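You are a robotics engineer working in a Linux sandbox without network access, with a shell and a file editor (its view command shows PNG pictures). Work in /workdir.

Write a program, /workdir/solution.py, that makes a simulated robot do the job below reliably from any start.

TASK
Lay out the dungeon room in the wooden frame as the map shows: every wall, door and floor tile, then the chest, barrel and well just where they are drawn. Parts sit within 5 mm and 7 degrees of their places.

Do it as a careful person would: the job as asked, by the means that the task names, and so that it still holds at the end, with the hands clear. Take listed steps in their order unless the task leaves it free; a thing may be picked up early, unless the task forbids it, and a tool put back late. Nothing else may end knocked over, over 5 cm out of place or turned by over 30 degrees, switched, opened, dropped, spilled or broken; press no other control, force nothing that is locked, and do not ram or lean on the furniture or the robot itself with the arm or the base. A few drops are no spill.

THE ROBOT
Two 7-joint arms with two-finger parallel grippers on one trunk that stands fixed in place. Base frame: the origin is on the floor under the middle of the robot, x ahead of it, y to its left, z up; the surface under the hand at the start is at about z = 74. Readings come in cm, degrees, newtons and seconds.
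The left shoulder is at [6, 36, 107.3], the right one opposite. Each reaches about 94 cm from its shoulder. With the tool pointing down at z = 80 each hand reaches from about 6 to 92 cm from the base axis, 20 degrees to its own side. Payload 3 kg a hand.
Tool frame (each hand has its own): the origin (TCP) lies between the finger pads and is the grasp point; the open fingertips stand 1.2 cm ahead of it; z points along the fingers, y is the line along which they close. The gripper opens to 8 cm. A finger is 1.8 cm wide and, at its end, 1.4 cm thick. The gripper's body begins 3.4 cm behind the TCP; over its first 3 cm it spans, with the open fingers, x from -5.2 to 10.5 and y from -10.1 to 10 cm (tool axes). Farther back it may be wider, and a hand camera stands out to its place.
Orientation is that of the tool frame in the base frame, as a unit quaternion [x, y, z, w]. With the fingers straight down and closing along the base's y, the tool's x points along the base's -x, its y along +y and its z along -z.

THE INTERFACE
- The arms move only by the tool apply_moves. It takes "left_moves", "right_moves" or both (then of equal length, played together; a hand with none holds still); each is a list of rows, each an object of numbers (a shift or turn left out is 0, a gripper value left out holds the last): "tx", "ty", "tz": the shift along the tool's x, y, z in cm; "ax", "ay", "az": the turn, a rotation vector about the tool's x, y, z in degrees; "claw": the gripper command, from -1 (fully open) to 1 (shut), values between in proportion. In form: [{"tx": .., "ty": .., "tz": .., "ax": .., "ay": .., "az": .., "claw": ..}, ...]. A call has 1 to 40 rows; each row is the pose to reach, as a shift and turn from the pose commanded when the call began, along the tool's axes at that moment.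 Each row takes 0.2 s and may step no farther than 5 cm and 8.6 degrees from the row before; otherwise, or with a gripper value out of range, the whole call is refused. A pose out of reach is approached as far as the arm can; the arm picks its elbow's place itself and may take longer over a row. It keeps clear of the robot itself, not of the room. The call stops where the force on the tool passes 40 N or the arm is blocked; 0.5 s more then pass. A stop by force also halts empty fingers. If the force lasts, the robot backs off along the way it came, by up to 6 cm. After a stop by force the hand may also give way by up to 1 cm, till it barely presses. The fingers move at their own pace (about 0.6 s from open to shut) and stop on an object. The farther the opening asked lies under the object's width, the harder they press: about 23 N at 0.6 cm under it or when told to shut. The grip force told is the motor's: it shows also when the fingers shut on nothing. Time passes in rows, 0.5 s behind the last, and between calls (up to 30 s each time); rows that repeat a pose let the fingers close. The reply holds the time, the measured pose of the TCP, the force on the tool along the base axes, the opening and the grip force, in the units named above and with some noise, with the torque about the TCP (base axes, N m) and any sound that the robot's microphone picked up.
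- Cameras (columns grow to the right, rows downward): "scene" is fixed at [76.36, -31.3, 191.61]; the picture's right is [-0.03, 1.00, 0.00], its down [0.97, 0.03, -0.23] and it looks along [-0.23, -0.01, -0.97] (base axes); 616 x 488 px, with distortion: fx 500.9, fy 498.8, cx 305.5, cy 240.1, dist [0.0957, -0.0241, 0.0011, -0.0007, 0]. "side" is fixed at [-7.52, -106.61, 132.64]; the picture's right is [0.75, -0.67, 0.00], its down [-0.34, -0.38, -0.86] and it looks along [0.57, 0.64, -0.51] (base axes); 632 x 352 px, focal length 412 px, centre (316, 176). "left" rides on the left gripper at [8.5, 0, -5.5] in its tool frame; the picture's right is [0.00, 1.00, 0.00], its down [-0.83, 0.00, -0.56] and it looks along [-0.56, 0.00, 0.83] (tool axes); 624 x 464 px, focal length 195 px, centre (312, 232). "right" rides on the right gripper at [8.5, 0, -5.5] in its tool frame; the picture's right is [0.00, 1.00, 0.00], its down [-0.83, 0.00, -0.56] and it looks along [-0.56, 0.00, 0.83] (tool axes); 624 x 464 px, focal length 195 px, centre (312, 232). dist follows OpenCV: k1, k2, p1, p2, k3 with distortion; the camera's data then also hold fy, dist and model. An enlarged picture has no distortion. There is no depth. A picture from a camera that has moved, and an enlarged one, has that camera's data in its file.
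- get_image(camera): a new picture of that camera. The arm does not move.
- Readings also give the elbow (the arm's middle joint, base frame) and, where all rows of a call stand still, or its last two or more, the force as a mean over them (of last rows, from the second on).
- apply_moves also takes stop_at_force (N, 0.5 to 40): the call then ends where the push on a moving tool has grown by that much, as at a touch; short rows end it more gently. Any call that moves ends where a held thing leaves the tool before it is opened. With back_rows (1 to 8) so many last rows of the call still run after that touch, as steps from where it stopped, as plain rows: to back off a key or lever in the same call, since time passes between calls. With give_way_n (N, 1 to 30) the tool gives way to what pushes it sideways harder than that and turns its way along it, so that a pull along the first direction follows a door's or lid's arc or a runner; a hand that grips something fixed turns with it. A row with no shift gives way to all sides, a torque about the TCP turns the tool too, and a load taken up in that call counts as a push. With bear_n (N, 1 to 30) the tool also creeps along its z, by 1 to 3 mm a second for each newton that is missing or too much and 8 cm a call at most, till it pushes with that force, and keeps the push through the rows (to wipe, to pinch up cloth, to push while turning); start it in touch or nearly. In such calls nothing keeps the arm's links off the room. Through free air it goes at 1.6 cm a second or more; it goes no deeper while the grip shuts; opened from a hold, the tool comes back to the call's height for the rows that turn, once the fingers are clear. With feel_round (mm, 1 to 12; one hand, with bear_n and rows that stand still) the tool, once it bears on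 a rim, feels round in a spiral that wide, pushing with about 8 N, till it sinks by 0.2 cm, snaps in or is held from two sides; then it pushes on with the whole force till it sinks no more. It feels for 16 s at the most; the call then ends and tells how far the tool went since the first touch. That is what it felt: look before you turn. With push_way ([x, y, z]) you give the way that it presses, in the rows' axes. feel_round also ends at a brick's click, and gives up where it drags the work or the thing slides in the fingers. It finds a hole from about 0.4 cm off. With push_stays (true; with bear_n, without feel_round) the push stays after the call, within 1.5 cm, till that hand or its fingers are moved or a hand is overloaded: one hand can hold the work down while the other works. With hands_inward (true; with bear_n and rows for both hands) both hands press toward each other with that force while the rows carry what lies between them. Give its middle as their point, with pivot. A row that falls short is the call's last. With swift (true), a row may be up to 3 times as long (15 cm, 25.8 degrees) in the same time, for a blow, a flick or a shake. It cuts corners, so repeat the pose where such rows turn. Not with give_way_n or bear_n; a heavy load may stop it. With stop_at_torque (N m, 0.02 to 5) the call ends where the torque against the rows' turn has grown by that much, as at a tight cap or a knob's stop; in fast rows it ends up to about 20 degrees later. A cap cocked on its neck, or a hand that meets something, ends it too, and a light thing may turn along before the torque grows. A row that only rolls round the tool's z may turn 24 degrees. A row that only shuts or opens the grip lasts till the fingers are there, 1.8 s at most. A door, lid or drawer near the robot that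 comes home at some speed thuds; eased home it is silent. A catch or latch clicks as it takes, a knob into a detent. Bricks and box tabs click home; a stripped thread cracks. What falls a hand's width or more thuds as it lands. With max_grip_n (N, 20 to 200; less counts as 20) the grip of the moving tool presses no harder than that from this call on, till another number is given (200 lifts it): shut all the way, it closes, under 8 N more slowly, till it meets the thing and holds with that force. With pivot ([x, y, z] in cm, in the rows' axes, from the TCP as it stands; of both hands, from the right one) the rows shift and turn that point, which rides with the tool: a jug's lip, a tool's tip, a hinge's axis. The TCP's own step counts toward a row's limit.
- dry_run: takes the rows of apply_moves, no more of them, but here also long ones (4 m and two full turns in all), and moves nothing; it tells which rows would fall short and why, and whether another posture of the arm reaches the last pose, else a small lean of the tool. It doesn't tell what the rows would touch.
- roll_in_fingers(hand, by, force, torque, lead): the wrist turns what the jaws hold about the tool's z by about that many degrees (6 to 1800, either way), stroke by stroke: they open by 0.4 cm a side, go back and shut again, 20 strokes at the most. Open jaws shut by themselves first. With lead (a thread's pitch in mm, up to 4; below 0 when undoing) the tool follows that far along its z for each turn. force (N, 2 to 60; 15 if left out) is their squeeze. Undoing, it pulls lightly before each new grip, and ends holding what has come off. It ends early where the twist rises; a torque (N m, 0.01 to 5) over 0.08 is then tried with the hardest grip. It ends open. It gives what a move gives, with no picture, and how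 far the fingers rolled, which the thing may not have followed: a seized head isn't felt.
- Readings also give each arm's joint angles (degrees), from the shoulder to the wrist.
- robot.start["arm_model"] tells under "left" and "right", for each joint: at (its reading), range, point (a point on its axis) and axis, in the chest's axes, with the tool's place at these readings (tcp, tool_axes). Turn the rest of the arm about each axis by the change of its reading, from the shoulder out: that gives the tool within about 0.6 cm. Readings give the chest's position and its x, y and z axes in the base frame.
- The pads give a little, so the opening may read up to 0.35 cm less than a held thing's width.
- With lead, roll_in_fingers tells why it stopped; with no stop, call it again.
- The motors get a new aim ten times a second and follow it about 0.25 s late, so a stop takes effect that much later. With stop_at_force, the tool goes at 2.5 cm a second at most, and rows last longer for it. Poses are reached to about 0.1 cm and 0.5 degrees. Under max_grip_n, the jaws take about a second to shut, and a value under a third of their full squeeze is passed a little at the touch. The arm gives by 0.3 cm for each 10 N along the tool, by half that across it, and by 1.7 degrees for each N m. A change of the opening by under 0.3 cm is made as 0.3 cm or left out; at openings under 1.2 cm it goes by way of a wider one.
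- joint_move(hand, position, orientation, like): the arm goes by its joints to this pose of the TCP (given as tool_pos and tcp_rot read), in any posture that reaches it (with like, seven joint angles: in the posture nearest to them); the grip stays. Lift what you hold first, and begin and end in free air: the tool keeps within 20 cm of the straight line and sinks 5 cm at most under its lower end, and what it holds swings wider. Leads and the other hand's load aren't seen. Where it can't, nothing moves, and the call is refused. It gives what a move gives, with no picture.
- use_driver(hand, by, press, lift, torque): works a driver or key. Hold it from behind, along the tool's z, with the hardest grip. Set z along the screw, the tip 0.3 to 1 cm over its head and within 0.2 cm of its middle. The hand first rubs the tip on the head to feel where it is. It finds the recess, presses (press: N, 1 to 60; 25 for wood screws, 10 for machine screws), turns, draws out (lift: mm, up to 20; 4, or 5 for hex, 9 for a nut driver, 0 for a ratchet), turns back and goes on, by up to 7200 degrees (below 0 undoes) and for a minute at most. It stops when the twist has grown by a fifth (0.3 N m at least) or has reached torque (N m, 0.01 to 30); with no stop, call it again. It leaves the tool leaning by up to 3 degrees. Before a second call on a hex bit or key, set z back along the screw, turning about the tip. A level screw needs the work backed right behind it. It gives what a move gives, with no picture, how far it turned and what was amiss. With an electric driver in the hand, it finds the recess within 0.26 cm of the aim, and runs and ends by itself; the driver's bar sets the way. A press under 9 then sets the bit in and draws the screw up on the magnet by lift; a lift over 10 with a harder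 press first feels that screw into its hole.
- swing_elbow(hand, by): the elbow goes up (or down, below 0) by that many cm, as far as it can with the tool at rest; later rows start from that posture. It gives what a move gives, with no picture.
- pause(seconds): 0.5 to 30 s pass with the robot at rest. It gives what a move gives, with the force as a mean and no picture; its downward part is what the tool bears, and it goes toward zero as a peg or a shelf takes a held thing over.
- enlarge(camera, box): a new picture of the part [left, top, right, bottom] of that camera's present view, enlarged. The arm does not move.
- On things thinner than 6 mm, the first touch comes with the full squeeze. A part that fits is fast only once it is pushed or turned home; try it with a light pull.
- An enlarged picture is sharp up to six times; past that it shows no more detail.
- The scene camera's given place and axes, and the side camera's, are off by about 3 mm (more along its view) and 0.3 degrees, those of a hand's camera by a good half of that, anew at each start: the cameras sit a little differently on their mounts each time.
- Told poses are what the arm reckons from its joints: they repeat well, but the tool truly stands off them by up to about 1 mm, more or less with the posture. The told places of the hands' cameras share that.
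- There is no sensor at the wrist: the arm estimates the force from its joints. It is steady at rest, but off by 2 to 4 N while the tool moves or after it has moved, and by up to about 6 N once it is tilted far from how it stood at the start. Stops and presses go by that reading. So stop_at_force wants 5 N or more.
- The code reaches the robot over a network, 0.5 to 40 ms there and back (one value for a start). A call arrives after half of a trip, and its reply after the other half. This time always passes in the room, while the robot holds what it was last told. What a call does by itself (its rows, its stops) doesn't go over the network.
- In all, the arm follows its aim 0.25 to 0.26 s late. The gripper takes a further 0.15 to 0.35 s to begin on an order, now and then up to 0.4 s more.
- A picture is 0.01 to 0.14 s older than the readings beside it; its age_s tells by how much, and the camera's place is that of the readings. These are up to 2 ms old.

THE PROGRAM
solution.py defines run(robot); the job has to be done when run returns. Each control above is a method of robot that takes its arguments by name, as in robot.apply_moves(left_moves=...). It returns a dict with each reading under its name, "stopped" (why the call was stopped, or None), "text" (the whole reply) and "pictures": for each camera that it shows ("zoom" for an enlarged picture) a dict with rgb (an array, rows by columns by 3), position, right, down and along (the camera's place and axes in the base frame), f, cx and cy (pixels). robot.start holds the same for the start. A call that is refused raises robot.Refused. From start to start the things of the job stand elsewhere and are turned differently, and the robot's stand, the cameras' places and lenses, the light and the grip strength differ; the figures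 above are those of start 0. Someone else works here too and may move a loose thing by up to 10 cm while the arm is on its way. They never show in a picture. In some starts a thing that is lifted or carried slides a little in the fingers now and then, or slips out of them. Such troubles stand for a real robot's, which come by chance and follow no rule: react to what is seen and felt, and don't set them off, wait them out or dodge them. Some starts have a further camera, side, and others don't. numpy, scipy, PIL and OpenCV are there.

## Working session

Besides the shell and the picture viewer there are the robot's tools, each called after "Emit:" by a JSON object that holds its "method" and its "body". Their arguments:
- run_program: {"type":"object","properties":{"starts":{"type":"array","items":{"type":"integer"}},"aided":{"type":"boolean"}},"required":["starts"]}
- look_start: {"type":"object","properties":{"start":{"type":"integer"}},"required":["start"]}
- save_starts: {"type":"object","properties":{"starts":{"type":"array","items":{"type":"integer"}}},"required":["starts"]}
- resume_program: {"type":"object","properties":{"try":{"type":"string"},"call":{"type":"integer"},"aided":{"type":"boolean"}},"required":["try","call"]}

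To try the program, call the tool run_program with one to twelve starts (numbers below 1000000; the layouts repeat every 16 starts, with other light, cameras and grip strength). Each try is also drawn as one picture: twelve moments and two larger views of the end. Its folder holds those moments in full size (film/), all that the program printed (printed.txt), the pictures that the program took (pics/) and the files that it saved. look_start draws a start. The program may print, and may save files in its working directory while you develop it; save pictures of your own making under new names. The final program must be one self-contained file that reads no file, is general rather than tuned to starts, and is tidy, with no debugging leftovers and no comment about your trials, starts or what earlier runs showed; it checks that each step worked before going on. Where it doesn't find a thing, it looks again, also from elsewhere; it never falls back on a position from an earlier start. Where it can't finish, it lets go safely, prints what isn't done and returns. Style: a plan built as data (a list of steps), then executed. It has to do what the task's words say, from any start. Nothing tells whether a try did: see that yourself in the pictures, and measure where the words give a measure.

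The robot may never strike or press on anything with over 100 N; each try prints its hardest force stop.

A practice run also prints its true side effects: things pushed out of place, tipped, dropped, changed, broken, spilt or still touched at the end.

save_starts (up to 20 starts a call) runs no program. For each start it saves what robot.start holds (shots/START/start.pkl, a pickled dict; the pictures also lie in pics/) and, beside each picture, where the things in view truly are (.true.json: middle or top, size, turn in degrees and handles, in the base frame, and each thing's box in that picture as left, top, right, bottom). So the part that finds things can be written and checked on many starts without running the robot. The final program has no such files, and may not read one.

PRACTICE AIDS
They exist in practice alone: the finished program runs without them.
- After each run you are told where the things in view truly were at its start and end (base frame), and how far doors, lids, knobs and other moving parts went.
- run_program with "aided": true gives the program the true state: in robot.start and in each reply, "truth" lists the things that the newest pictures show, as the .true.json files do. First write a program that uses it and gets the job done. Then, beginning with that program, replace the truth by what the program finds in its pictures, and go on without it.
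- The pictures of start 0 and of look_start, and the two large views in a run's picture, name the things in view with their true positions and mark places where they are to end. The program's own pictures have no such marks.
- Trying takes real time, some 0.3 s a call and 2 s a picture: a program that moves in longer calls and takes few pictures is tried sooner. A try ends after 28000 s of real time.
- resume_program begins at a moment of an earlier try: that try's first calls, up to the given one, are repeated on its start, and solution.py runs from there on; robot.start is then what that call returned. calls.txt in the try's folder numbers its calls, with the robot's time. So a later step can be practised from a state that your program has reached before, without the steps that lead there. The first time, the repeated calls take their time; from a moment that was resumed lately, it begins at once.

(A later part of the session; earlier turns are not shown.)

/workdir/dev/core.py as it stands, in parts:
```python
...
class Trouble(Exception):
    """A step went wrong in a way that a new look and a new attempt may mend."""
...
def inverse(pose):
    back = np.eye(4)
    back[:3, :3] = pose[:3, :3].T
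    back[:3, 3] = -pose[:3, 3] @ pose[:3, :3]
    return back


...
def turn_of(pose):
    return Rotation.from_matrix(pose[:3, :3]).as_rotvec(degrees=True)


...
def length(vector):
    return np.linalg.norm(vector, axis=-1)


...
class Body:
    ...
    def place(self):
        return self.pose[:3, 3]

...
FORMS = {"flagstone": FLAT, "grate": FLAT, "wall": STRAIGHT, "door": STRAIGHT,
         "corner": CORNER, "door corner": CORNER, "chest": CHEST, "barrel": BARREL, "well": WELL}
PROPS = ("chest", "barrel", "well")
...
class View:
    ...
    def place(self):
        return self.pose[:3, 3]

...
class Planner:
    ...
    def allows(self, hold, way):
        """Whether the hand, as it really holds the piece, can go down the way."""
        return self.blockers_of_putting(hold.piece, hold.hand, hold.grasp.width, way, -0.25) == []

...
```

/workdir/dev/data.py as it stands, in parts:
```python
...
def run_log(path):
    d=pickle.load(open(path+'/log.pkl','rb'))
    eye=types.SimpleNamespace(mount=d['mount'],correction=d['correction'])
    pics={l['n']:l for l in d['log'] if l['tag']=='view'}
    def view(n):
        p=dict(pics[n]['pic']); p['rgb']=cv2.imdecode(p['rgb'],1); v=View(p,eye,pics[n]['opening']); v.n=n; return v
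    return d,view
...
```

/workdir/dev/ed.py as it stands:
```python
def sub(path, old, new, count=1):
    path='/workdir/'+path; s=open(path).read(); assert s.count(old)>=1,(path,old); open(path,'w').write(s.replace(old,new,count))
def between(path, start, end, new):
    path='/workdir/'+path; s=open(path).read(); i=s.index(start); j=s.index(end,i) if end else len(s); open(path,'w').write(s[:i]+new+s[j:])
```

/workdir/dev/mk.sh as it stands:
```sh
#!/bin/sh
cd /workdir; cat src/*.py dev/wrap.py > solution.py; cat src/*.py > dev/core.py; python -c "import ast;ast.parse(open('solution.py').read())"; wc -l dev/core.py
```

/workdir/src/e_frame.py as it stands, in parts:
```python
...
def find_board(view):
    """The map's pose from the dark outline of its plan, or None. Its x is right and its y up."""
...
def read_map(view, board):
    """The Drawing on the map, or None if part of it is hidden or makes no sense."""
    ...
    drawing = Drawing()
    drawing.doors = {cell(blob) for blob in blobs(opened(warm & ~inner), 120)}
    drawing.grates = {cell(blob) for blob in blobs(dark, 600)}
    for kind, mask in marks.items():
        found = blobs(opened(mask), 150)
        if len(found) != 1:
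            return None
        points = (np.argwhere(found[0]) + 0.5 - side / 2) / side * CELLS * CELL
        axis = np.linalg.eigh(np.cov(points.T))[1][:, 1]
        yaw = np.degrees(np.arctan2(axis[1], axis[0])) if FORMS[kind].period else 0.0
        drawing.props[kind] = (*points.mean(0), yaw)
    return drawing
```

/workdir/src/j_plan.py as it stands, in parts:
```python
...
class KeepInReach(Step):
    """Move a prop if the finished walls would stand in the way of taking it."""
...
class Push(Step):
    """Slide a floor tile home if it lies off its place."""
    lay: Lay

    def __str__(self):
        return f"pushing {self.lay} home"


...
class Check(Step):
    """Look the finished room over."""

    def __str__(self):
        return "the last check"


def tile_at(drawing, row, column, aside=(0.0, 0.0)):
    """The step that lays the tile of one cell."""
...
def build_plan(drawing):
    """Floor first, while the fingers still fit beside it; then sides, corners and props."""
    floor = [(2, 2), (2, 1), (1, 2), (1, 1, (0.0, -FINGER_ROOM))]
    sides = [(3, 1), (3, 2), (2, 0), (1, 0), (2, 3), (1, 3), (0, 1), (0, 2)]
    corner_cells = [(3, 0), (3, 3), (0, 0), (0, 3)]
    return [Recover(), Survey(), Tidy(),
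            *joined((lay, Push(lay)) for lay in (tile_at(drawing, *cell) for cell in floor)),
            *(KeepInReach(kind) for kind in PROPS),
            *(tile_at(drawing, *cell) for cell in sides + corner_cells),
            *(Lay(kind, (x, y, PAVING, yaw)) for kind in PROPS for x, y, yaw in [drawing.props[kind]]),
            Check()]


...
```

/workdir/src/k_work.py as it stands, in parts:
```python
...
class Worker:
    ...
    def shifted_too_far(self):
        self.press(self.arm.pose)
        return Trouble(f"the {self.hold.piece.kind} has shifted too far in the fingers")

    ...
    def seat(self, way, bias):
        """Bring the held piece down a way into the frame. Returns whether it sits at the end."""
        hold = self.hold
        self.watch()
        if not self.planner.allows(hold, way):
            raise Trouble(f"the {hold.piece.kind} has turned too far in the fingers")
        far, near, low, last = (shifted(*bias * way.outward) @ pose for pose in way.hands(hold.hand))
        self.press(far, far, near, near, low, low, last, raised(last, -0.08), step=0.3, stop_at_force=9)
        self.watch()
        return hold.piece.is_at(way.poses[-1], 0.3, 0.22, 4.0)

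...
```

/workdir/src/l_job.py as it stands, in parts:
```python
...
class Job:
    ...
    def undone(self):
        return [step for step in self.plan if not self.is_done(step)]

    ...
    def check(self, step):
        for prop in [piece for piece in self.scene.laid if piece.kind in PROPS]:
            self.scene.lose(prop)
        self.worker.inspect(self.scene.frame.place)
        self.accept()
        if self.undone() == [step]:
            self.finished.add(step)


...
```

```bash
cd /workdir && cat > dev/t44.py <<'EOF'
import re,glob,sys
for f in sorted(glob.glob('runs/'+sys.argv[1]+'*/log.txt')):
    L=open(f).read().split('\n'); kind=None
    for i,l in enumerate(L):
        if ' MOVE ' in l: kind=l.split('MOVE')[1].split('(')[0].strip()
        m=re.search(r'skin ([\d.-]+) in hand axes \[(.*?)\]',l)
        if m:
            v=[float(x) for x in m.group(2).split()]
            if abs(v[4])>6 or abs(v[2])>.5 or abs(v[0])>.35:
                nxt=[x.split(']',1)[1].strip()[:48] for x in L[i+1:i+9] if 'seat' in x or 'TROUBLE' in x]
                print(f[5:-8],l.split(']')[0],kind,m.group(1),v[0],v[2],v[4],nxt)
EOF
python dev/t44.py 016; python dev/t44.py 02
```

```text
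016_start10 [563 p128 wall 0.52 0.0 0.89 7.98 ['seat False [-0.04  0.71  0.28  5.31 -4.38  0.13]', 'seat True [-0.1   0.11 -0.09  0.36 -0.22  0.16] ']
016_start10 [567 p129 wall 0.65 0.0 0.84 -4.86 ['seat False [-0.04  0.71  0.28  5.31 -4.38  0.13]', 'seat True [-0.1   0.11 -0.09  0.36 -0.22  0.16] ']
016_start10 [936 p221 door corner 0.73 0.73 1.29 0.05 ['seat True [-0.03  0.06 -0.01  0.22  0.1   0.08] ']
016_start10 [987 p231 corner 0.75 -0.43 1.55 0.41 ['seat False [-0.17  0.08  0.77 -0.06  0.99 -0.33]', 'seat False [-0.09  0.19  0.68 -0.07  0.19  0.13]']
016_start8 [682 p148 corner 0.58 -0.0 1.73 -5.41 ['seat True [-0.27  0.02  0.12 -0.05  0.67 -0.05] ']
016_start8 [691 p150 corner 0.55 0.36 -0.0 -0.0 []
022_start15 [568 p51 door 0.51 -0.0 1.6 14.68 ['seat False [-1.24  0.14  0.24  5.1   6.33  0.04]', 'seat True [-0.09  0.   -0.02 -0.14 -0.2   0.19] ']
022_start15 [575 p52 door 0.58 0.0 0.87 -5.89 ['seat False [-1.24  0.14  0.24  5.1   6.33  0.04]', 'seat True [-0.09  0.   -0.02 -0.14 -0.2   0.19] ']
022_start15 [591 p55 door 0.73 0.42 0.0 -0.0 ['seat True [-0.03 -0.03  0.08  0.01  0.4   0.  ] ']
023_start35 [528 p104 wall 0.79 -0.0 1.57 0.92 ['seat True [-0.02  0.01 -0.05  0.01 -0.25 -0.25] ']
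023_start42 [218 p36 flagstone 0.36 0.0 0.12 33.24 ['seat False [ 0.11 -0.09  0.22  2.36  0.11  0.16]', 'seat True [ 0.14  0.09  0.03  1.05 -0.02  0.01] ']
023_start47 [674 p121 wall 0.51 0.0 0.6 5.61 ['seat False [ 0.11  1.06 -0.46  5.27  5.5  -0.02]', 'seat True [ 0.17  0.15 -0.01  0.16 -0.16 -0.03] ']
023_start47 [679 p122 wall 0.65 0.0 1.73 -5.66 ['seat False [ 0.11  1.06 -0.46  5.27  5.5  -0.02]', 'seat True [ 0.17  0.15 -0.01  0.16 -0.16 -0.03] ']
023_start47 [696 p125 wall 0.59 0.43 -0.0 0.0 ['TROUBLE the wall was not between the fingers [ 5']
```

```bash
cd /workdir && cat > /tmp/e.py <<'EOF'
import sys; sys.path.insert(0,'dev')
from ed import *
sub('src/k_work.py','''        if not self.planner.allows(hold, way):
            raise Trouble(f"the {hold.piece.kind} has turned too far in the fingers")
''','''        if length(turn_of(inverse(hold.grasp.pose) @ hold.hand)) > 20 or not self.planner.allows(hold, way):
            raise self.shifted_too_far()
''')
sub('src/j_plan.py','''    """Look the finished room over."""

    def __str__(self):
        return "the last check"
''','''    """Look over all that has been laid so far."""
    what: str

    def __str__(self):
        return f"checking {self.what}"
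''')
sub('src/j_plan.py','''            *(KeepInReach(kind) for kind in PROPS),
            *(tile_at(drawing, *cell) for cell in sides + corner_cells),
''','''            Check("the floor"),
            *(KeepInReach(kind) for kind in PROPS),
            *(tile_at(drawing, *cell) for cell in sides + corner_cells),
            Check("the walls"),
''')
sub('src/j_plan.py','Check()]','Check("the room")]')
sub('src/j_plan.py','"""Slide a floor tile home if it lies off its place."""','"""Slide a floor tile home if it lies off its place or rides on a neighbour."""')
sub('src/l_job.py','if self.undone() == [step]:','if self.undone()[0] == step:')
sub('src/e_frame.py','''        axis = np.linalg.eigh(np.cov(points.T))[1][:, 1]
        yaw = np.degrees(np.arctan2(axis[1], axis[0])) if FORMS[kind].period else 0.0
        drawing.props[kind] = (*points.mean(0), yaw)
''','''        _, (along, across), yaw = cv2.minAreaRect(np.float32(points))
        drawing.props[kind] = (*points.mean(0), yaw + 90 * (along < across) if FORMS[kind].period else 0.0)
''')
EOF
python /tmp/e.py; cat > dev/t45.py <<'EOF'
from data import *
for path in sorted(glob.glob('runs/023*')+glob.glob('runs/016*')):
    d,view=run_log(path)
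    for n in range(7,10):
        v=view(n); b=find_board(v)
        if b is not None and v.focal>300:
            dr=read_map(v,b); print(path,n,v.focal.__round__(),dr and {k:np.round(x,2).tolist() for k,x in dr.props.items()}); break
EOF
python dev/t45.py
```

```text
runs/016_start1 7 680 {'chest': [2.6, 2.6, 90.0], 'barrel': [-2.59, 2.58, 0.0], 'well': [-2.6, -2.57, 0.0]}
runs/016_start10 7 704 {'chest': [2.63, 2.58, 90.0], 'barrel': [-2.57, 2.58, 0.0], 'well': [-2.58, -2.59, 0.0]}
runs/016_start11 7 724 {'chest': [2.58, 2.6, 90.0], 'barrel': [-2.58, 2.6, 0.0], 'well': [-2.59, -2.57, 0.0]}
runs/016_start15 7 724 {'chest': [2.58, 2.59, 90.0], 'barrel': [-2.59, 2.57, 0.0], 'well': [-2.61, -2.6, 0.0]}
runs/016_start3 7 730 {'chest': [2.58, 2.58, 90.0], 'barrel': [-2.6, 2.6, 0.0], 'well': [-2.61, -2.57, 0.0]}
runs/016_start4 7 724 {'chest': [2.63, 2.59, 90.0], 'barrel': [-2.58, 2.59, 0.0], 'well': [-2.6, -2.57, 0.0]}
runs/016_start5 7 734 {'chest': [2.59, 2.58, 90.0], 'barrel': [-2.58, 2.61, 0.0], 'well': [-2.59, -2.57, 0.0]}
runs/016_start7 7 707 {'chest': [2.61, 2.58, 87.51], 'barrel': [-2.58, 2.56, 0.0], 'well': [-2.59, -2.59, 0.0]}
runs/016_start8 7 634 {'chest': [2.59, 2.67, 90.0], 'barrel': [-2.58, 2.63, 0.0], 'well': [-2.58, -2.54, 0.0]}
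runs/016_start9 7 707 {'chest': [2.62, 2.57, 90.0], 'barrel': [-2.58, 2.59, 0.0], 'well': [-2.57, -2.57, 0.0]}
runs/023_start16 7 680 {'chest': [2.63, 2.58, 90.0], 'barrel': [-2.57, 2.59, 0.0], 'well': [-2.58, -2.58, 0.0]}
runs/023_start18 7 708 {'chest': [2.59, 2.58, 90.0], 'barrel': [-2.57, 2.6, 0.0], 'well': [-2.57, -2.57, 0.0]}
runs/023_start22 7 707 {'chest': [2.6, 2.59, 90.0], 'barrel': [-2.59, 2.6, 0.0], 'well': [-2.6, -2.57, 0.0]}
runs/023_start28 7 712 {'chest': [2.58, 2.6, 90.0], 'barrel': [-2.57, 2.62, 0.0], 'well': [-2.58, -2.55, 0.0]}
runs/023_start29 7 712 {'chest': [2.59, 2.58, 90.0], 'barrel': [-2.57, 2.55, 0.0], 'well': [-2.59, -2.61, 0.0]}
runs/023_start30 7 676 {'chest': [2.6, 2.59, 90.0], 'barrel': [-2.57, 2.6, 0.0], 'well': [-2.58, -2.56, 0.0]}
runs/023_start35 7 742 {'chest': [2.61, 2.6, 90.0], 'barrel': [-2.59, 2.61, 0.0], 'well': [-2.6, -2.56, 0.0]}
runs/023_start39 7 708 {'chest': [2.59, 2.58, 90.0], 'barrel': [-2.58, 2.61, 0.0], 'well': [-2.59, -2.55, 0.0]}
runs/023_start42 7 716 {'chest': [2.61, 2.58, 90.0], 'barrel': [-2.58, 2.57, 0.0], 'well': [-2.6, -2.61, 0.0]}
runs/023_start47 7 724 {'chest': [2.59, 2.57, 90.0], 'barrel': [-2.59, 2.6, 0.0], 'well': [-2.57, -2.57, 0.0]}
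```

```bash
cd /workdir && dev/mk.sh && python -c "import solution"
```

```text
2553 dev/core.py
```

Emit:
{"method": "run_program", "body": {"starts": [49,52,53,56,57,59,51,58,63,48,55,62]}}

```text
start 49: the program ran to its end; ended at 684 s after 383 calls; force stops 0; side effects: none; picture: runs/025_start49/film.png
truly, at the start (base frame, cm): flagstone tile middle [46.6, -6.3, 74.4], turned -153.0 degrees; iron grate tile middle [61.6, -61.0, 74.4], turned -155.0 degrees; flagstone tile middle [65.4, -2.5, 74.4], turned -115.0 degrees; flagstone tile middle [51.3, -55.4, 74.4], turned 145.0 degrees; straight wall tile middle [40.8, -27.4, 76.9], turned 59.0 degrees; double door corner tile middle [52.6, -81.1, 76.9], turned -170.0 degrees; blind corner tile middle [57.7, -16.1, 76.9], turned 86.0 degrees; straight wall tile middle [65.6, -77.9, 76.9], turned 146.0 degrees; straight wall tile middle [41.4, -16.5, 76.9], turned 167.0 degrees; door wall tile middle [41.4, -70.4, 76.9], turned -157.0 degrees; straight wall tile middle [70.4, -18.6, 76.9], turned -163.0 degrees; straight wall tile middle [45.1, -38.3, 76.9], turned 83.0 degrees; straight wall tile middle [77.2, 3.4, 76.9], turned -66.0 degrees; blind corner tile middle [74.8, -83.2, 76.9], turned -36.0 degrees; door wall tile middle [37.2, -5.5, 76.9], turned 143.0 degrees; blind corner tile middle [76.6, -70.2, 76.9], turned -118.0 degrees
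truly, at the end (base frame, cm): flagstone tile middle [63.7, -39.7, 75.3], turned 180.0 degrees; iron grate tile middle [68.8, -39.7, 75.3], turned 180.0 degrees; flagstone tile middle [63.8, -34.6, 75.3], turned -90.0 degrees; flagstone tile middle [68.9, -34.6, 75.3], turned 180.0 degrees; straight wall tile middle [68.7, -29.5, 77.8], turned 1.0 degrees; double door corner tile middle [73.8, -29.4, 77.8], turned -89.0 degrees; blind corner tile middle [74.0, -44.6, 77.8], turned 180.0 degrees; straight wall tile middle [63.7, -44.8, 77.8], turned -180.0 degrees; straight wall tile middle [63.7, -29.4, 77.8], turned 1.0 degrees; door wall tile middle [68.8, -44.8, 77.8], turned -180.0 degrees; straight wall tile middle [73.9, -39.6, 77.8], turned -90.0 degrees; straight wall tile middle [74.0, -34.5, 77.8], turned -90.0 degrees; straight wall tile middle [58.6, -39.7, 77.8], turned 90.0 degrees; blind corner tile middle [58.6, -29.5, 77.8], turned 0.0 degrees; door wall tile middle [58.7, -34.6, 77.8], turned 90.0 degrees; blind corner tile middle [58.6, -44.8, 77.8], turned 90.0 degrees
The room is laid out.

start 52: the program ran to its end; ended at 775 s after 456 calls; force stops 0; side effects: none; picture: runs/025_start52/film.png
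truly, at the start (base frame, cm): flagstone tile middle [40.0, -41.5, 74.4], turned 19.0 degrees; iron grate tile middle [49.2, -60.0, 74.4], turned 164.0 degrees; flagstone tile middle [68.4, -14.6, 74.4], turned -152.0 degrees; flagstone tile middle [34.9, -65.0, 74.4], turned -41.0 degrees; straight wall tile middle [42.5, -25.9, 76.9], turned -39.0 degrees; double door corner tile middle [61.8, -53.9, 76.9], turned -13.0 degrees; blind corner tile middle [71.1, 7.5, 76.9], turned 167.0 degrees; straight wall tile middle [70.8, -61.4, 76.9], turned 176.0 degrees; straight wall tile middle [78.8, -6.3, 76.9], turned -3.0 degrees; door wall tile middle [59.3, -84.2, 76.9], turned -101.0 degrees; straight wall tile middle [37.8, -11.0, 76.9], turned -48.0 degrees; straight wall tile middle [80.8, -74.2, 76.9], turned 59.0 degrees; straight wall tile middle [60.3, -5.7, 76.9], turned 22.0 degrees; blind corner tile middle [41.0, -50.5, 76.9], turned -61.0 degrees; door wall tile middle [52.3, 8.7, 76.9], turned -63.0 degrees; blind corner tile middle [68.5, -70.2, 76.9], turned 43.0 degrees
truly, at the end (base frame, cm): flagstone tile middle [58.6, -34.5, 75.3], turned 90.0 degrees; iron grate tile middle [63.8, -39.7, 75.3], turned 180.0 degrees; flagstone tile middle [63.8, -34.6, 75.3], turned 180.0 degrees; flagstone tile middle [58.7, -39.6, 75.3], turned 0.0 degrees; straight wall tile middle [68.9, -34.5, 77.8], turned -90.0 degrees; double door corner tile middle [68.8, -29.4, 77.8], turned -91.0 degrees; blind corner tile middle [53.5, -29.4, 77.8], turned 0.0 degrees; straight wall tile middle [68.9, -39.6, 77.8], turned -90.0 degrees; straight wall tile middle [58.7, -29.4, 77.8], turned 0.0 degrees; door wall tile middle [63.8, -44.8, 77.8], turned -180.0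 degrees; straight wall tile middle [58.7, -44.8, 77.8], turned -180.0 degrees; straight wall tile middle [53.6, -39.6, 77.8], turned 90.0 degrees; straight wall tile middle [63.7, -29.5, 77.8], turned 0.0 degrees; blind corner tile middle [53.6, -44.7, 77.8], turned 90.0 degrees; door wall tile middle [53.5, -34.5, 77.8], turned 90.0 degrees; blind corner tile middle [68.8, -44.7, 77.8], turned -180.0 degrees
the flagstone at (-2.5, 2.5): the flagstone has shifted too far in the fingers
recovering: the flagstone slipped out of the fingers
the door at (-7.6, 2.5): the door is not where it was seen
The room is laid out.

start 53: the program ran to its end; ended at 716 s after 408 calls; force stops 0; side effects: none; picture: runs/025_start53/film.png
truly, at the start (base frame, cm): flagstone tile middle [48.4, -31.0, 74.4], turned -3.0 degrees; iron grate tile middle [57.1, -57.0, 74.4], turned -20.0 degrees; flagstone tile middle [77.0, -17.1, 74.4], turned -151.0 degrees; flagstone tile middle [70.1, -54.7, 74.4], turned 64.0 degrees; straight wall tile middle [46.0, -41.0, 76.9], turned -49.0 degrees; double door corner tile middle [81.6, -72.6, 76.9], turned 12.0 degrees; blind corner tile middle [65.1, -18.6, 76.9], turned 46.0 degrees; straight wall tile middle [66.9, -77.0, 76.9], turned -171.0 degrees; straight wall tile middle [39.6, -9.7, 76.9], turned 177.0 degrees; door wall tile middle [45.0, -52.9, 76.9], turned -180.0 degrees; straight wall tile middle [69.6, 4.4, 76.9], turned -172.0 degrees; straight wall tile middle [68.8, -68.5, 76.9], turned -37.0 degrees; straight wall tile middle [61.4, 10.0, 76.9], turned -87.0 degrees; blind corner tile middle [79.2, -58.1, 76.9], turned -14.0 degrees; door wall tile middle [85.7, -0.1, 76.9], turned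 146.0 degrees; blind corner tile middle [57.0, -80.9, 76.9], turned -137.0 degrees
truly, at the end (base frame, cm): flagstone tile middle [63.7, -39.6, 75.3], turned 90.0 degrees; iron grate tile middle [68.8, -39.6, 75.3], turned -90.0 degrees; flagstone tile middle [68.8, -34.5, 75.3], turned -179.0 degrees; flagstone tile middle [63.7, -34.5, 75.3], turned 90.0 degrees; straight wall tile middle [73.9, -39.5, 77.8], turned -90.0 degrees; double door corner tile middle [73.9, -29.4, 77.8], turned -90.0 degrees; blind corner tile middle [58.6, -44.6, 77.8], turned 90.0 degrees; straight wall tile middle [63.7, -44.7, 77.8], turned 180.0 degrees; straight wall tile middle [63.7, -29.3, 77.8], turned 0.0 degrees; door wall tile middle [68.7, -44.7, 77.8], turned 180.0 degrees; straight wall tile middle [68.8, -29.4, 77.8], turned 0.0 degrees; straight wall tile middle [74.0, -34.5, 77.8], turned -90.0 degrees; straight wall tile middle [58.6, -39.5, 77.8], turned 90.0 degrees; blind corner tile middle [73.9, -44.6, 77.8], turned -180.0 degrees; door wall tile middle [58.6, -34.5, 77.8], turned 90.0 degrees; blind corner tile middle [58.6, -29.3, 77.8], turned 0.0 degrees
The room is laid out.

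start 56: the program ran to its end; ended at 758 s after 417 calls; force stops 0; side effects: none; picture: runs/025_start56/film.png
truly, at the start (base frame, cm): flagstone tile middle [56.0, 2.7, 74.4], turned 61.0 degrees; iron grate tile middle [47.7, -77.5, 74.4], turned -27.0 degrees; flagstone tile middle [43.5, 4.8, 74.4], turned 62.0 degrees; flagstone tile middle [43.5, -63.2, 74.4], turned -113.0 degrees; straight wall tile middle [61.7, -16.6, 76.9], turned 113.0 degrees; double door corner tile middle [56.5, -54.0, 76.9], turned 92.0 degrees; blind corner tile middle [63.0, 12.1, 76.9], turned -148.0 degrees; straight wall tile middle [68.5, -72.9, 76.9], turned -178.0 degrees; straight wall tile middle [37.1, -30.7, 76.9], turned -85.0 degrees; door wall tile middle [64.4, -87.3, 76.9], turned -90.0 degrees; straight wall tile middle [42.2, -16.1, 76.9], turned 176.0 degrees; straight wall tile middle [68.7, -53.3, 76.9], turned 163.0 degrees; straight wall tile middle [75.3, -5.9, 76.9], turned -166.0 degrees; blind corner tile middle [88.5, -66.0, 76.9], turned -166.0 degrees; door wall tile middle [52.6, -5.4, 76.9], turned 82.0 degrees; blind corner tile middle [58.8, -67.7, 76.9], turned 69.0 degrees
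truly, at the end (base frame, cm): flagstone tile middle [58.6, -39.6, 75.3], turned 0.0 degrees; iron grate tile middle [63.7, -39.7, 75.3], turned 0.0 degrees; flagstone tile middle [58.6, -34.5, 75.3], turned 91.0 degrees; flagstone tile middle [63.8, -34.6, 75.3], turned -90.0 degrees; straight wall tile middle [68.9, -34.5, 77.8], turned -90.0 degrees; double door corner tile middle [68.8, -29.4, 77.8], turned -90.0 degrees; blind corner tile middle [53.5, -44.7, 77.8], turned 90.0 degrees; straight wall tile middle [58.6, -44.8, 77.8], turned 180.0 degrees; straight wall tile middle [58.6, -29.4, 77.8], turned 1.0 degrees; door wall tile middle [53.6, -34.5, 77.8], turned 91.0 degrees; straight wall tile middle [63.7, -29.5, 77.8], turned 1.0 degrees; straight wall tile middle [68.9, -39.6, 77.8], turned -90.0 degrees; straight wall tile middle [53.5, -39.6, 77.8], turned 90.0 degrees; blind corner tile middle [53.5, -29.4, 77.8], turned 0.0 degrees; door wall tile middle [63.7, -44.8, 77.8], turned -180.0 degrees; blind corner tile middle [68.8, -44.7, 77.8], turned -180.0 degrees
The room is laid out.

start 57: the program ran to its end; ended at 711 s after 403 calls; force stops 0; side effects: none; picture: runs/025_start57/film.png
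truly, at the start (base frame, cm): flagstone tile middle [33.8, -13.7, 74.4], turned 143.0 degrees; iron grate tile middle [47.7, -52.1, 74.4], turned -110.0 degrees; flagstone tile middle [70.9, 8.5, 74.4], turned -160.0 degrees; flagstone tile middle [50.0, -68.7, 74.4], turned -87.0 degrees; straight wall tile middle [80.8, 2.1, 76.9], turned 20.0 degrees; double door corner tile middle [38.5, -74.1, 76.9], turned -79.0 degrees; blind corner tile middle [68.8, -13.8, 76.9], turned -92.0 degrees; straight wall tile middle [77.6, -70.3, 76.9], turned -153.0 degrees; straight wall tile middle [51.8, -17.8, 76.9], turned -72.0 degrees; door wall tile middle [32.8, -50.4, 76.9], turned 112.0 degrees; straight wall tile middle [44.9, -27.2, 76.9], turned 84.0 degrees; straight wall tile middle [59.0, -56.0, 76.9], turned -139.0 degrees; straight wall tile middle [50.5, 5.2, 76.9], turned -162.0 degrees; blind corner tile middle [67.7, -56.2, 76.9], turned 8.0 degrees; door wall tile middle [29.2, -2.7, 76.9], turned -71.0 degrees; blind corner tile middle [65.7, -82.8, 76.9], turned -101.0 degrees
truly, at the end (base frame, cm): flagstone tile middle [58.7, -34.5, 75.3], turned -180.0 degrees; iron grate tile middle [63.8, -39.7, 75.3], turned -90.0 degrees; flagstone tile middle [58.6, -39.6, 75.3], turned 180.0 degrees; flagstone tile middle [63.8, -34.5, 75.3], turned -89.0 degrees; straight wall tile middle [53.5, -39.6, 77.8], turned 90.0 degrees; double door corner tile middle [68.9, -29.4, 77.8], turned -90.0 degrees; blind corner tile middle [53.6, -44.7, 77.8], turned 90.0 degrees; straight wall tile middle [58.7, -29.4, 77.8], turned 0.0 degrees; straight wall tile middle [68.9, -34.5, 77.8], turned -90.0 degrees; door wall tile middle [53.6, -34.5, 77.8],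 turned 90.0 degrees; straight wall tile middle [58.7, -44.8, 77.8], turned 180.0 degrees; straight wall tile middle [68.8, -39.5, 77.8], turned -90.0 degrees; straight wall tile middle [63.8, -29.4, 77.8], turned 0.0 degrees; blind corner tile middle [68.8, -44.6, 77.8], turned 180.0 degrees; door wall tile middle [63.8, -44.8, 77.8], turned 180.0 degrees; blind corner tile middle [53.6, -29.3, 77.8], turned 0.0 degrees
the corner at (-7.6, 7.6): there is no free way for the hand
The room is laid out.

start 59: the program ran to its end; ended at 779 s after 440 calls; force stops 0; side effects: none; picture: runs/025_start59/film.png
truly, at the start (base frame, cm): flagstone tile middle [52.8, -20.4, 74.4], turned 84.0 degrees; iron grate tile middle [45.2, -70.6, 74.4], turned -105.0 degrees; flagstone tile middle [42.5, -34.7, 74.4], turned -174.0 degrees; flagstone tile middle [63.3, -81.7, 74.4], turned -12.0 degrees; straight wall tile middle [57.6, -8.6, 76.9], turned -125.0 degrees; double door corner tile middle [38.1, -44.2, 76.9], turned -14.0 degrees; blind corner tile middle [41.3, -4.0, 76.9], turned -152.0 degrees; straight wall tile middle [49.2, -61.4, 76.9], turned -101.0 degrees; straight wall tile middle [44.1, -21.8, 76.9], turned 164.0 degrees; door wall tile middle [60.5, -61.0, 76.9], turned 22.0 degrees; straight wall tile middle [73.6, -17.4, 76.9], turned 11.0 degrees; straight wall tile middle [59.2, -52.9, 76.9], turned 109.0 degrees; straight wall tile middle [82.5, -7.1, 76.9], turned 82.0 degrees; blind corner tile middle [72.7, -63.6, 76.9], turned -33.0 degrees; door wall tile middle [63.1, -0.5, 76.9], turned -79.0 degrees; blind corner tile middle [71.9, -75.2, 76.9], turned 123.0 degrees
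truly, at the end (base frame, cm): flagstone tile middle [63.7, -34.6, 75.3], turned 90.0 degrees; iron grate tile middle [63.8, -39.7, 75.3], turned -90.0 degrees; flagstone tile middle [58.6, -34.5, 75.3], turned -90.0 degrees; flagstone tile middle [58.7, -39.7, 75.3], turned 0.0 degrees; straight wall tile middle [63.8, -29.4, 77.8], turned 1.0 degrees; double door corner tile middle [68.9, -29.3, 77.8], turned -90.0 degrees; blind corner tile middle [53.6, -29.4, 77.8], turned 1.0 degrees; straight wall tile middle [58.7, -44.8, 77.8], turned -180.0 degrees; straight wall tile middle [58.7, -29.3, 77.8], turned 1.0 degrees; door wall tile middle [63.8, -44.8, 77.8], turned -180.0 degrees; straight wall tile middle [68.9, -34.6, 77.8], turned -88.0 degrees; straight wall tile middle [68.9, -39.7, 77.8], turned -89.0 degrees; straight wall tile middle [53.6, -39.6, 77.8], turned 90.0 degrees; blind corner tile middle [68.9, -44.7, 77.8], turned -179.0 degrees; door wall tile middle [53.5, -34.5, 77.8], turned 90.0 degrees; blind corner tile middle [53.6, -44.7, 77.8], turned 90.0 degrees
the door corner at (7.6, 7.6): the door corner slipped out of the fingers
The room is laid out.

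start 51: the program ran to its end; ended at 733 s after 429 calls; force stops 0; side effects: none; picture: runs/025_start51/film.png
truly, at the start (base frame, cm): flagstone tile middle [76.7, -5.3, 74.4], turned -90.0 degrees; iron grate tile middle [61.6, -72.0, 74.4], turned -114.0 degrees; flagstone tile middle [39.9, 2.3, 74.4], turned -132.0 degrees; flagstone tile middle [45.3, -37.0, 74.4], turned 26.0 degrees; straight wall tile middle [68.2, 2.5, 76.9], turned -140.0 degrees; double door corner tile middle [84.3, -72.1, 76.9], turned 2.0 degrees; blind corner tile middle [57.9, -9.7, 76.9], turned -95.0 degrees; straight wall tile middle [46.7, -51.5, 76.9], turned -142.0 degrees; straight wall tile middle [53.7, 10.3, 76.9], turned -90.0 degrees; door wall tile middle [62.2, -53.0, 76.9], turned 37.0 degrees; straight wall tile middle [49.7, -6.1, 76.9], turned -90.0 degrees; straight wall tile middle [72.3, -56.8, 76.9], turned 4.0 degrees; straight wall tile middle [43.2, -16.4, 76.9], turned -100.0 degrees; blind corner tile middle [47.1, -73.9, 76.9], turned -59.0 degrees; door wall tile middle [73.7, -16.1, 76.9], turned 36.0 degrees; blind corner tile middle [53.1, -62.0, 76.9], turned -50.0 degrees
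truly, at the end (base frame, cm): flagstone tile middle [58.7, -34.7, 75.3], turned -90.0 degrees; iron grate tile middle [63.8, -34.7, 75.3], turned -90.0 degrees; flagstone tile middle [58.8, -29.6, 75.3], turned -90.0 degrees; flagstone tile middle [63.9, -29.5, 75.3], turned 0.0 degrees; straight wall tile middle [58.7, -24.4, 77.8], turned 0.0 degrees; double door corner tile middle [68.8, -24.4, 77.8], turned -90.0 degrees; blind corner tile middle [53.6, -39.7, 77.8], turned 90.0 degrees; straight wall tile middle [68.9, -34.6, 77.8], turned -90.0 degrees; straight wall tile middle [53.6, -34.7, 77.8], turned 90.0 degrees; door wall tile middle [63.8, -39.8, 77.8], turned -180.0 degrees; straight wall tile middle [58.8, -39.8, 77.8], turned -180.0 degrees; straight wall tile middle [63.7, -24.4, 77.8], turned 0.0 degrees; straight wall tile middle [69.0, -29.5, 77.8], turned -90.0 degrees; blind corner tile middle [53.6, -24.5, 77.8], turned 0.0 degrees; door wall tile middle [53.6, -29.6, 77.8], turned 90.0 degrees; blind corner tile middle [69.0, -39.7, 77.8], turned -180.0 degrees
the flagstone at (-2.5, -2.5): something by the flagstone has moved
The room is laid out.

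start 58: the program ran to its end; ended at 926 s after 539 calls; force stops 0; side effects: none; picture: runs/025_start58/film.png
truly, at the start (base frame, cm): flagstone tile middle [45.3, -5.8, 74.4], turned -98.0 degrees; iron grate tile middle [39.9, -23.9, 74.4], turned -8.0 degrees; flagstone tile middle [30.7, -31.6, 74.4], turned 16.0 degrees; flagstone tile middle [45.4, -70.8, 74.4], turned 50.0 degrees; straight wall tile middle [36.4, -10.2, 76.9], turned -167.0 degrees; double door corner tile middle [38.5, -55.8, 76.9], turned -107.0 degrees; blind corner tile middle [55.1, -16.5, 76.9], turned -107.0 degrees; straight wall tile middle [58.1, -63.7, 76.9], turned -146.0 degrees; straight wall tile middle [74.9, -7.8, 76.9], turned 175.0 degrees; door wall tile middle [48.7, -57.5, 76.9], turned -130.0 degrees; straight wall tile middle [64.7, -21.0, 76.9], turned -15.0 degrees; straight wall tile middle [67.5, -54.0, 76.9], turned -82.0 degrees; straight wall tile middle [59.2, -6.0, 76.9], turned 115.0 degrees; blind corner tile middle [64.0, -83.9, 76.9], turned 76.0 degrees; door wall tile middle [42.3, 6.3, 76.9], turned 176.0 degrees; blind corner tile middle [59.1, -73.4, 76.9], turned -132.0 degrees
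truly, at the end (base frame, cm): flagstone tile middle [63.8, -34.6, 75.3], turned -90.0 degrees; iron grate tile middle [63.8, -39.6, 75.3], turned 0.0 degrees; flagstone tile middle [58.7, -39.6, 75.3], turned 0.0 degrees; flagstone tile middle [58.7, -34.5, 75.3], turned 90.0 degrees; straight wall tile middle [53.6, -39.6, 77.8], turned 90.0 degrees; double door corner tile middle [68.8, -29.5, 77.8], turned -90.0 degrees; blind corner tile middle [53.6, -44.7, 77.8], turned 90.0 degrees; straight wall tile middle [58.7, -44.8, 77.8], turned -180.0 degrees; straight wall tile middle [58.7, -29.4, 77.8], turned 0.0 degrees; door wall tile middle [63.8, -44.7, 77.8], turned -180.0 degrees; straight wall tile middle [68.9, -34.6, 77.8], turned -90.0 degrees; straight wall tile middle [68.9, -39.6, 77.8], turned -90.0 degrees; straight wall tile middle [63.8, -29.4, 77.8], turned 0.0 degrees; blind corner tile middle [53.6, -29.4, 77.8], turned 0.0 degrees; door wall tile middle [53.6, -34.5, 77.8], turned 90.0 degrees; blind corner tile middle [68.9, -44.7, 77.8], turned -180.0 degrees
the grate at (2.5, -2.5): the grate was not between the fingers
keeping the well in reach: the well was dragged, as it could not be taken where it lay
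the wall at (7.6, -2.5): the wall slipped out of the fingers
the door at (-7.6, 2.5): the door slipped out of the fingers
The room is laid out.

start 63: the program ran to its end; ended at 903 s after 500 calls; force stops 0; side effects: none; picture: runs/025_start63/film.png
truly, at the start (base frame, cm): flagstone tile middle [45.2, -24.0, 74.4], turned 84.0 degrees; iron grate tile middle [62.2, -53.7, 74.4], turned 55.0 degrees; flagstone tile middle [53.7, 5.3, 74.4], turned -95.0 degrees; flagstone tile middle [78.5, -62.7, 74.4], turned 19.0 degrees; straight wall tile middle [59.3, -15.9, 76.9], turned -7.0 degrees; double door corner tile middle [68.7, -62.4, 76.9], turned -151.0 degrees; blind corner tile middle [32.8, -21.1, 76.9], turned -56.0 degrees; straight wall tile middle [34.8, -80.5, 76.9], turned -123.0 degrees; straight wall tile middle [75.0, -4.2, 76.9], turned -8.0 degrees; door wall tile middle [55.3, -76.3, 76.9], turned -65.0 degrees; straight wall tile middle [68.2, -13.9, 76.9], turned -103.0 degrees; straight wall tile middle [72.3, -53.3, 76.9], turned -47.0 degrees; straight wall tile middle [64.1, -2.2, 76.9], turned 60.0 degrees; blind corner tile middle [53.4, -59.8, 76.9], turned -165.0 degrees; door wall tile middle [37.8, -12.5, 76.9], turned 70.0 degrees; blind corner tile middle [65.0, -81.9, 76.9], turned -88.0 degrees
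truly, at the end (base frame, cm): flagstone tile middle [63.9, -34.5, 75.3], turned 90.0 degrees; iron grate tile middle [63.8, -39.6, 75.3], turned 0.0 degrees; flagstone tile middle [58.8, -34.5, 75.3], turned -90.0 degrees; flagstone tile middle [58.7, -39.6, 75.3], turned 90.0 degrees; straight wall tile middle [58.7, -44.7, 77.8], turned 180.0 degrees; double door corner tile middle [68.8, -29.4, 77.8], turned -90.0 degrees; blind corner tile middle [53.6, -44.6, 77.8], turned 90.0 degrees; straight wall tile middle [53.6, -39.5, 77.8], turned 90.0 degrees; straight wall tile middle [58.7, -29.3, 77.8], turned 0.0 degrees; door wall tile middle [63.7, -44.7, 77.8], turned 180.0 degrees; straight wall tile middle [69.0, -34.5, 77.8], turned -90.0 degrees; straight wall tile middle [68.8, -39.6, 77.8], turned -90.0 degrees; straight wall tile middle [63.8, -29.4, 77.8], turned 0.0 degrees; blind corner tile middle [68.8, -44.7, 77.8], turned 180.0 degrees; door wall tile middle [53.6, -34.5, 77.8], turned 90.0 degrees; blind corner tile middle [53.6, -29.4, 77.8], turned 0.0 degrees
keeping the barrel in reach: the barrel was dragged, as it could not be taken where it lay
picking up what fell: the barrel is let go on its edge or side
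picking up what fell: the barrel is let go on its edge or side
The room is laid out.

start 48: the program ran to its end; ended at 1056 s after 627 calls; force stops 0; side effects: none; picture: runs/025_start48/film.png
truly, at the start (base frame, cm): flagstone tile middle [62.7, -14.5, 74.4], turned 11.0 degrees; iron grate tile middle [40.9, -48.1, 74.4], turned 131.0 degrees; flagstone tile middle [51.7, -17.5, 74.4], turned -11.0 degrees; flagstone tile middle [76.3, -63.0, 74.4], turned 100.0 degrees; straight wall tile middle [63.5, -5.9, 76.9], turned -167.0 degrees; double door corner tile middle [50.8, -55.4, 76.9], turned 133.0 degrees; blind corner tile middle [38.4, -10.9, 76.9], turned -160.0 degrees; straight wall tile middle [41.7, -37.6, 76.9], turned -90.0 degrees; straight wall tile middle [47.6, 9.8, 76.9], turned -176.0 degrees; door wall tile middle [52.0, -70.4, 76.9], turned 39.0 degrees; straight wall tile middle [41.1, -25.0, 76.9], turned -88.0 degrees; straight wall tile middle [34.4, -73.1, 76.9], turned -121.0 degrees; straight wall tile middle [59.0, 11.0, 76.9], turned 130.0 degrees; blind corner tile middle [66.3, -54.9, 76.9], turned 29.0 degrees; door wall tile middle [76.6, 1.7, 76.9], turned 119.0 degrees; blind corner tile middle [30.6, -44.7, 76.9], turned -159.0 degrees
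truly, at the end (base frame, cm): flagstone tile middle [58.6, -39.7, 75.3], turned -90.0 degrees; iron grate tile middle [63.7, -39.7, 75.3], turned 90.0 degrees; flagstone tile middle [63.8, -34.6, 75.3], turned 0.0 degrees; flagstone tile middle [58.6, -34.5, 75.3], turned 90.0 degrees; straight wall tile middle [58.6, -44.8, 77.8], turned -180.0 degrees; double door corner tile middle [68.8, -29.5, 77.8], turned -90.0 degrees; blind corner tile middle [53.5, -44.7, 77.8], turned 90.0 degrees; straight wall tile middle [68.9, -39.6, 77.8], turned -90.0 degrees; straight wall tile middle [58.6, -29.3, 77.8], turned 0.0 degrees; door wall tile middle [63.7, -44.8, 77.8], turned -180.0 degrees; straight wall tile middle [68.9, -34.5, 77.8], turned -90.0 degrees; straight wall tile middle [53.6, -39.6, 77.8], turned 90.0 degrees; straight wall tile middle [63.7, -29.5, 77.8], turned 0.0 degrees; blind corner tile middle [68.8, -44.7, 77.8], turned -180.0 degrees; door wall tile middle [53.5, -34.5, 77.8], turned 90.0 degrees; blind corner tile middle [53.6, -29.4, 77.8], turned 0.0 degrees
the wall at (7.6, -2.5): the wall is not where it was seen
the wall at (-2.5, 7.6): the wall slipped out of the fingers
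the wall at (-7.6, -2.5): the wall slipped out of the fingers
picking up what fell: the wall slipped out of the fingers
picking up what fell: the wall is let go on its edge or side
the corner at (-7.6, -7.6): the corner slipped out of the fingers
The room is laid out.

start 55: the program did not end by itself; ended at 83 s after 52 calls; force stops 0; side effects: none; picture: runs/025_start55/film.png
truly, at the start (base frame, cm): flagstone tile middle [38.5, -24.5, 74.4], turned 80.0 degrees; iron grate tile middle [43.9, -41.3, 74.4], turned 178.0 degrees; flagstone tile middle [52.5, -4.0, 74.4], turned 154.0 degrees; flagstone tile middle [32.5, -66.8, 74.4], turned 27.0 degrees; straight wall tile middle [59.4, -17.6, 76.9], turned 144.0 degrees; double door corner tile middle [38.8, -32.7, 76.9], turned 3.0 degrees; blind corner tile middle [62.5, -4.2, 76.9], turned 22.0 degrees; straight wall tile middle [52.3, -73.2, 76.9], turned 151.0 degrees; straight wall tile middle [70.6, -14.9, 76.9], turned -4.0 degrees; door wall tile middle [71.4, -54.5, 76.9], turned -114.0 degrees; straight wall tile middle [83.8, -8.0, 76.9], turned 151.0 degrees; straight wall tile middle [43.8, -59.8, 76.9], turned -152.0 degrees; straight wall tile middle [49.1, 6.8, 76.9], turned 17.0 degrees; blind corner tile middle [66.9, -65.3, 76.9], turned -135.0 degrees; door wall tile middle [74.8, 5.3, 76.9], turned -89.0 degrees; blind corner tile middle [57.3, -61.8, 76.9], turned -58.0 degrees
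truly, at the end (base frame, cm): flagstone tile middle [38.5, -24.5, 74.4], turned 80.0 degrees; iron grate tile middle [43.9, -41.3, 74.4], turned 178.0 degrees; flagstone tile middle [52.5, -4.0, 74.4], turned 154.0 degrees; flagstone tile middle [32.5, -66.8, 74.4], turned 27.0 degrees; straight wall tile middle [59.4, -17.6, 76.9], turned 144.0 degrees; double door corner tile middle [38.8, -32.7, 76.9], turned 3.0 degrees; blind corner tile middle [62.5, -4.2, 76.9], turned 22.0 degrees; straight wall tile middle [52.3, -73.2, 76.9], turned 151.0 degrees; straight wall tile middle [70.6, -14.9, 76.9], turned -4.0 degrees; door wall tile middle [71.4, -54.5, 76.9], turned -114.0 degrees; straight wall tile middle [83.8, -8.0, 76.9], turned 151.0 degrees; straight wall tile middle [43.8, -59.8, 76.9], turned -152.0 degrees; straight wall tile middle [49.1, 6.8, 76.9], turned 17.0 degrees; blind corner tile middle [66.9, -65.3, 76.9], turned -135.0 degrees; door wall tile middle [74.8, 5.3, 76.9], turned -89.0 degrees; blind corner tile middle [57.3, -61.8, 76.9], turned -58.0 degrees

start 62: the program ran to its end; ended at 708 s after 411 calls; force stops 0; side effects: none; picture: runs/025_start62/film.png
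truly, at the start (base frame, cm): flagstone tile middle [37.3, -39.0, 74.4], turned -141.0 degrees; iron grate tile middle [43.7, -53.2, 74.4], turned -37.0 degrees; flagstone tile middle [67.1, -12.5, 74.4], turned 166.0 degrees; flagstone tile middle [54.1, -49.1, 74.4], turned 29.0 degrees; straight wall tile middle [74.0, 4.4, 76.9], turned -156.0 degrees; double door corner tile middle [65.1, -49.0, 76.9], turned -158.0 degrees; blind corner tile middle [80.6, 13.2, 76.9], turned -132.0 degrees; straight wall tile middle [42.7, -67.1, 76.9], turned -70.0 degrees; straight wall tile middle [44.7, -11.2, 76.9], turned 46.0 degrees; door wall tile middle [56.3, -70.4, 76.9], turned 103.0 degrees; straight wall tile middle [55.0, -17.1, 76.9], turned 90.0 degrees; straight wall tile middle [75.5, -59.7, 76.9], turned -65.0 degrees; straight wall tile middle [61.6, 7.0, 76.9], turned -176.0 degrees; blind corner tile middle [61.3, -57.9, 76.9], turned 69.0 degrees; door wall tile middle [52.4, 2.3, 76.9], turned -137.0 degrees; blind corner tile middle [76.4, -68.4, 76.9], turned -32.0 degrees
truly, at the end (base frame, cm): flagstone tile middle [58.6, -34.6, 75.3], turned 180.0 degrees; iron grate tile middle [63.7, -34.7, 75.3], turned 0.0 degrees; flagstone tile middle [63.8, -29.6, 75.3], turned -180.0 degrees; flagstone tile middle [58.7, -29.5, 75.3], turned 90.0 degrees; straight wall tile middle [58.6, -24.4, 77.8], turned 0.0 degrees; double door corner tile middle [68.8, -24.4, 77.8], turned -90.0 degrees; blind corner tile middle [53.5, -24.4, 77.8], turned 0.0 degrees; straight wall tile middle [58.8, -39.8, 77.8], turned -180.0 degrees; straight wall tile middle [63.7, -24.4, 77.8], turned 0.0 degrees; door wall tile middle [63.9, -39.8, 77.8], turned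 -180.0 degrees; straight wall tile middle [68.9, -34.6, 77.8], turned -90.0 degrees; straight wall tile middle [53.5, -34.6, 77.8], turned 90.0 degrees; straight wall tile middle [68.9, -29.5, 77.8], turned -90.0 degrees; blind corner tile middle [69.0, -39.7, 77.8], turned -180.0 degrees; door wall tile middle [53.5, -29.5, 77.8], turned 90.0 degrees; blind corner tile middle [53.7, -39.7, 77.8], turned 90.0 degrees
The room is laid out.
```

```bash
cd /workdir; rm -f runs/025_*/pics/*zoom* runs/024*/pics/*zoom*; cat runs/025_start55/log.txt runs/025_start55/printed.txt; tail -5 runs/025_start55/calls.txt; ls runs/025_start55; grep -h "real time" runs/025*/log.txt; free -m
```

```text
[25 p7] STEP #0 finding the pieces j [-24. -16.  38.] off [0.07 0.01 0.04]
48 75.7 s enlarge
49 79.8 s apply_moves
50 79.8 s enlarge
51 82.8 s apply_moves
52 82.8 s enlarge
calls.txt
film
film.png
log.txt
pics
printed.txt
solution.py
[1056 p238] real time 1549
[684 p152] real time 1026
[732 p168] real time 1165
[775 p181] real time 1234
[716 p155] real time 1111
[758 p156] real time 1168
[711 p156] real time 1134
[926 p210] real time 1383
[779 p169] real time 1191
[708 p154] real time 1093
[903 p194] real time 1386
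               total        used        free      shared  buff/cache   available
Mem:            3984         322        3339          13         551        3662
Swap:              0           0           0
```

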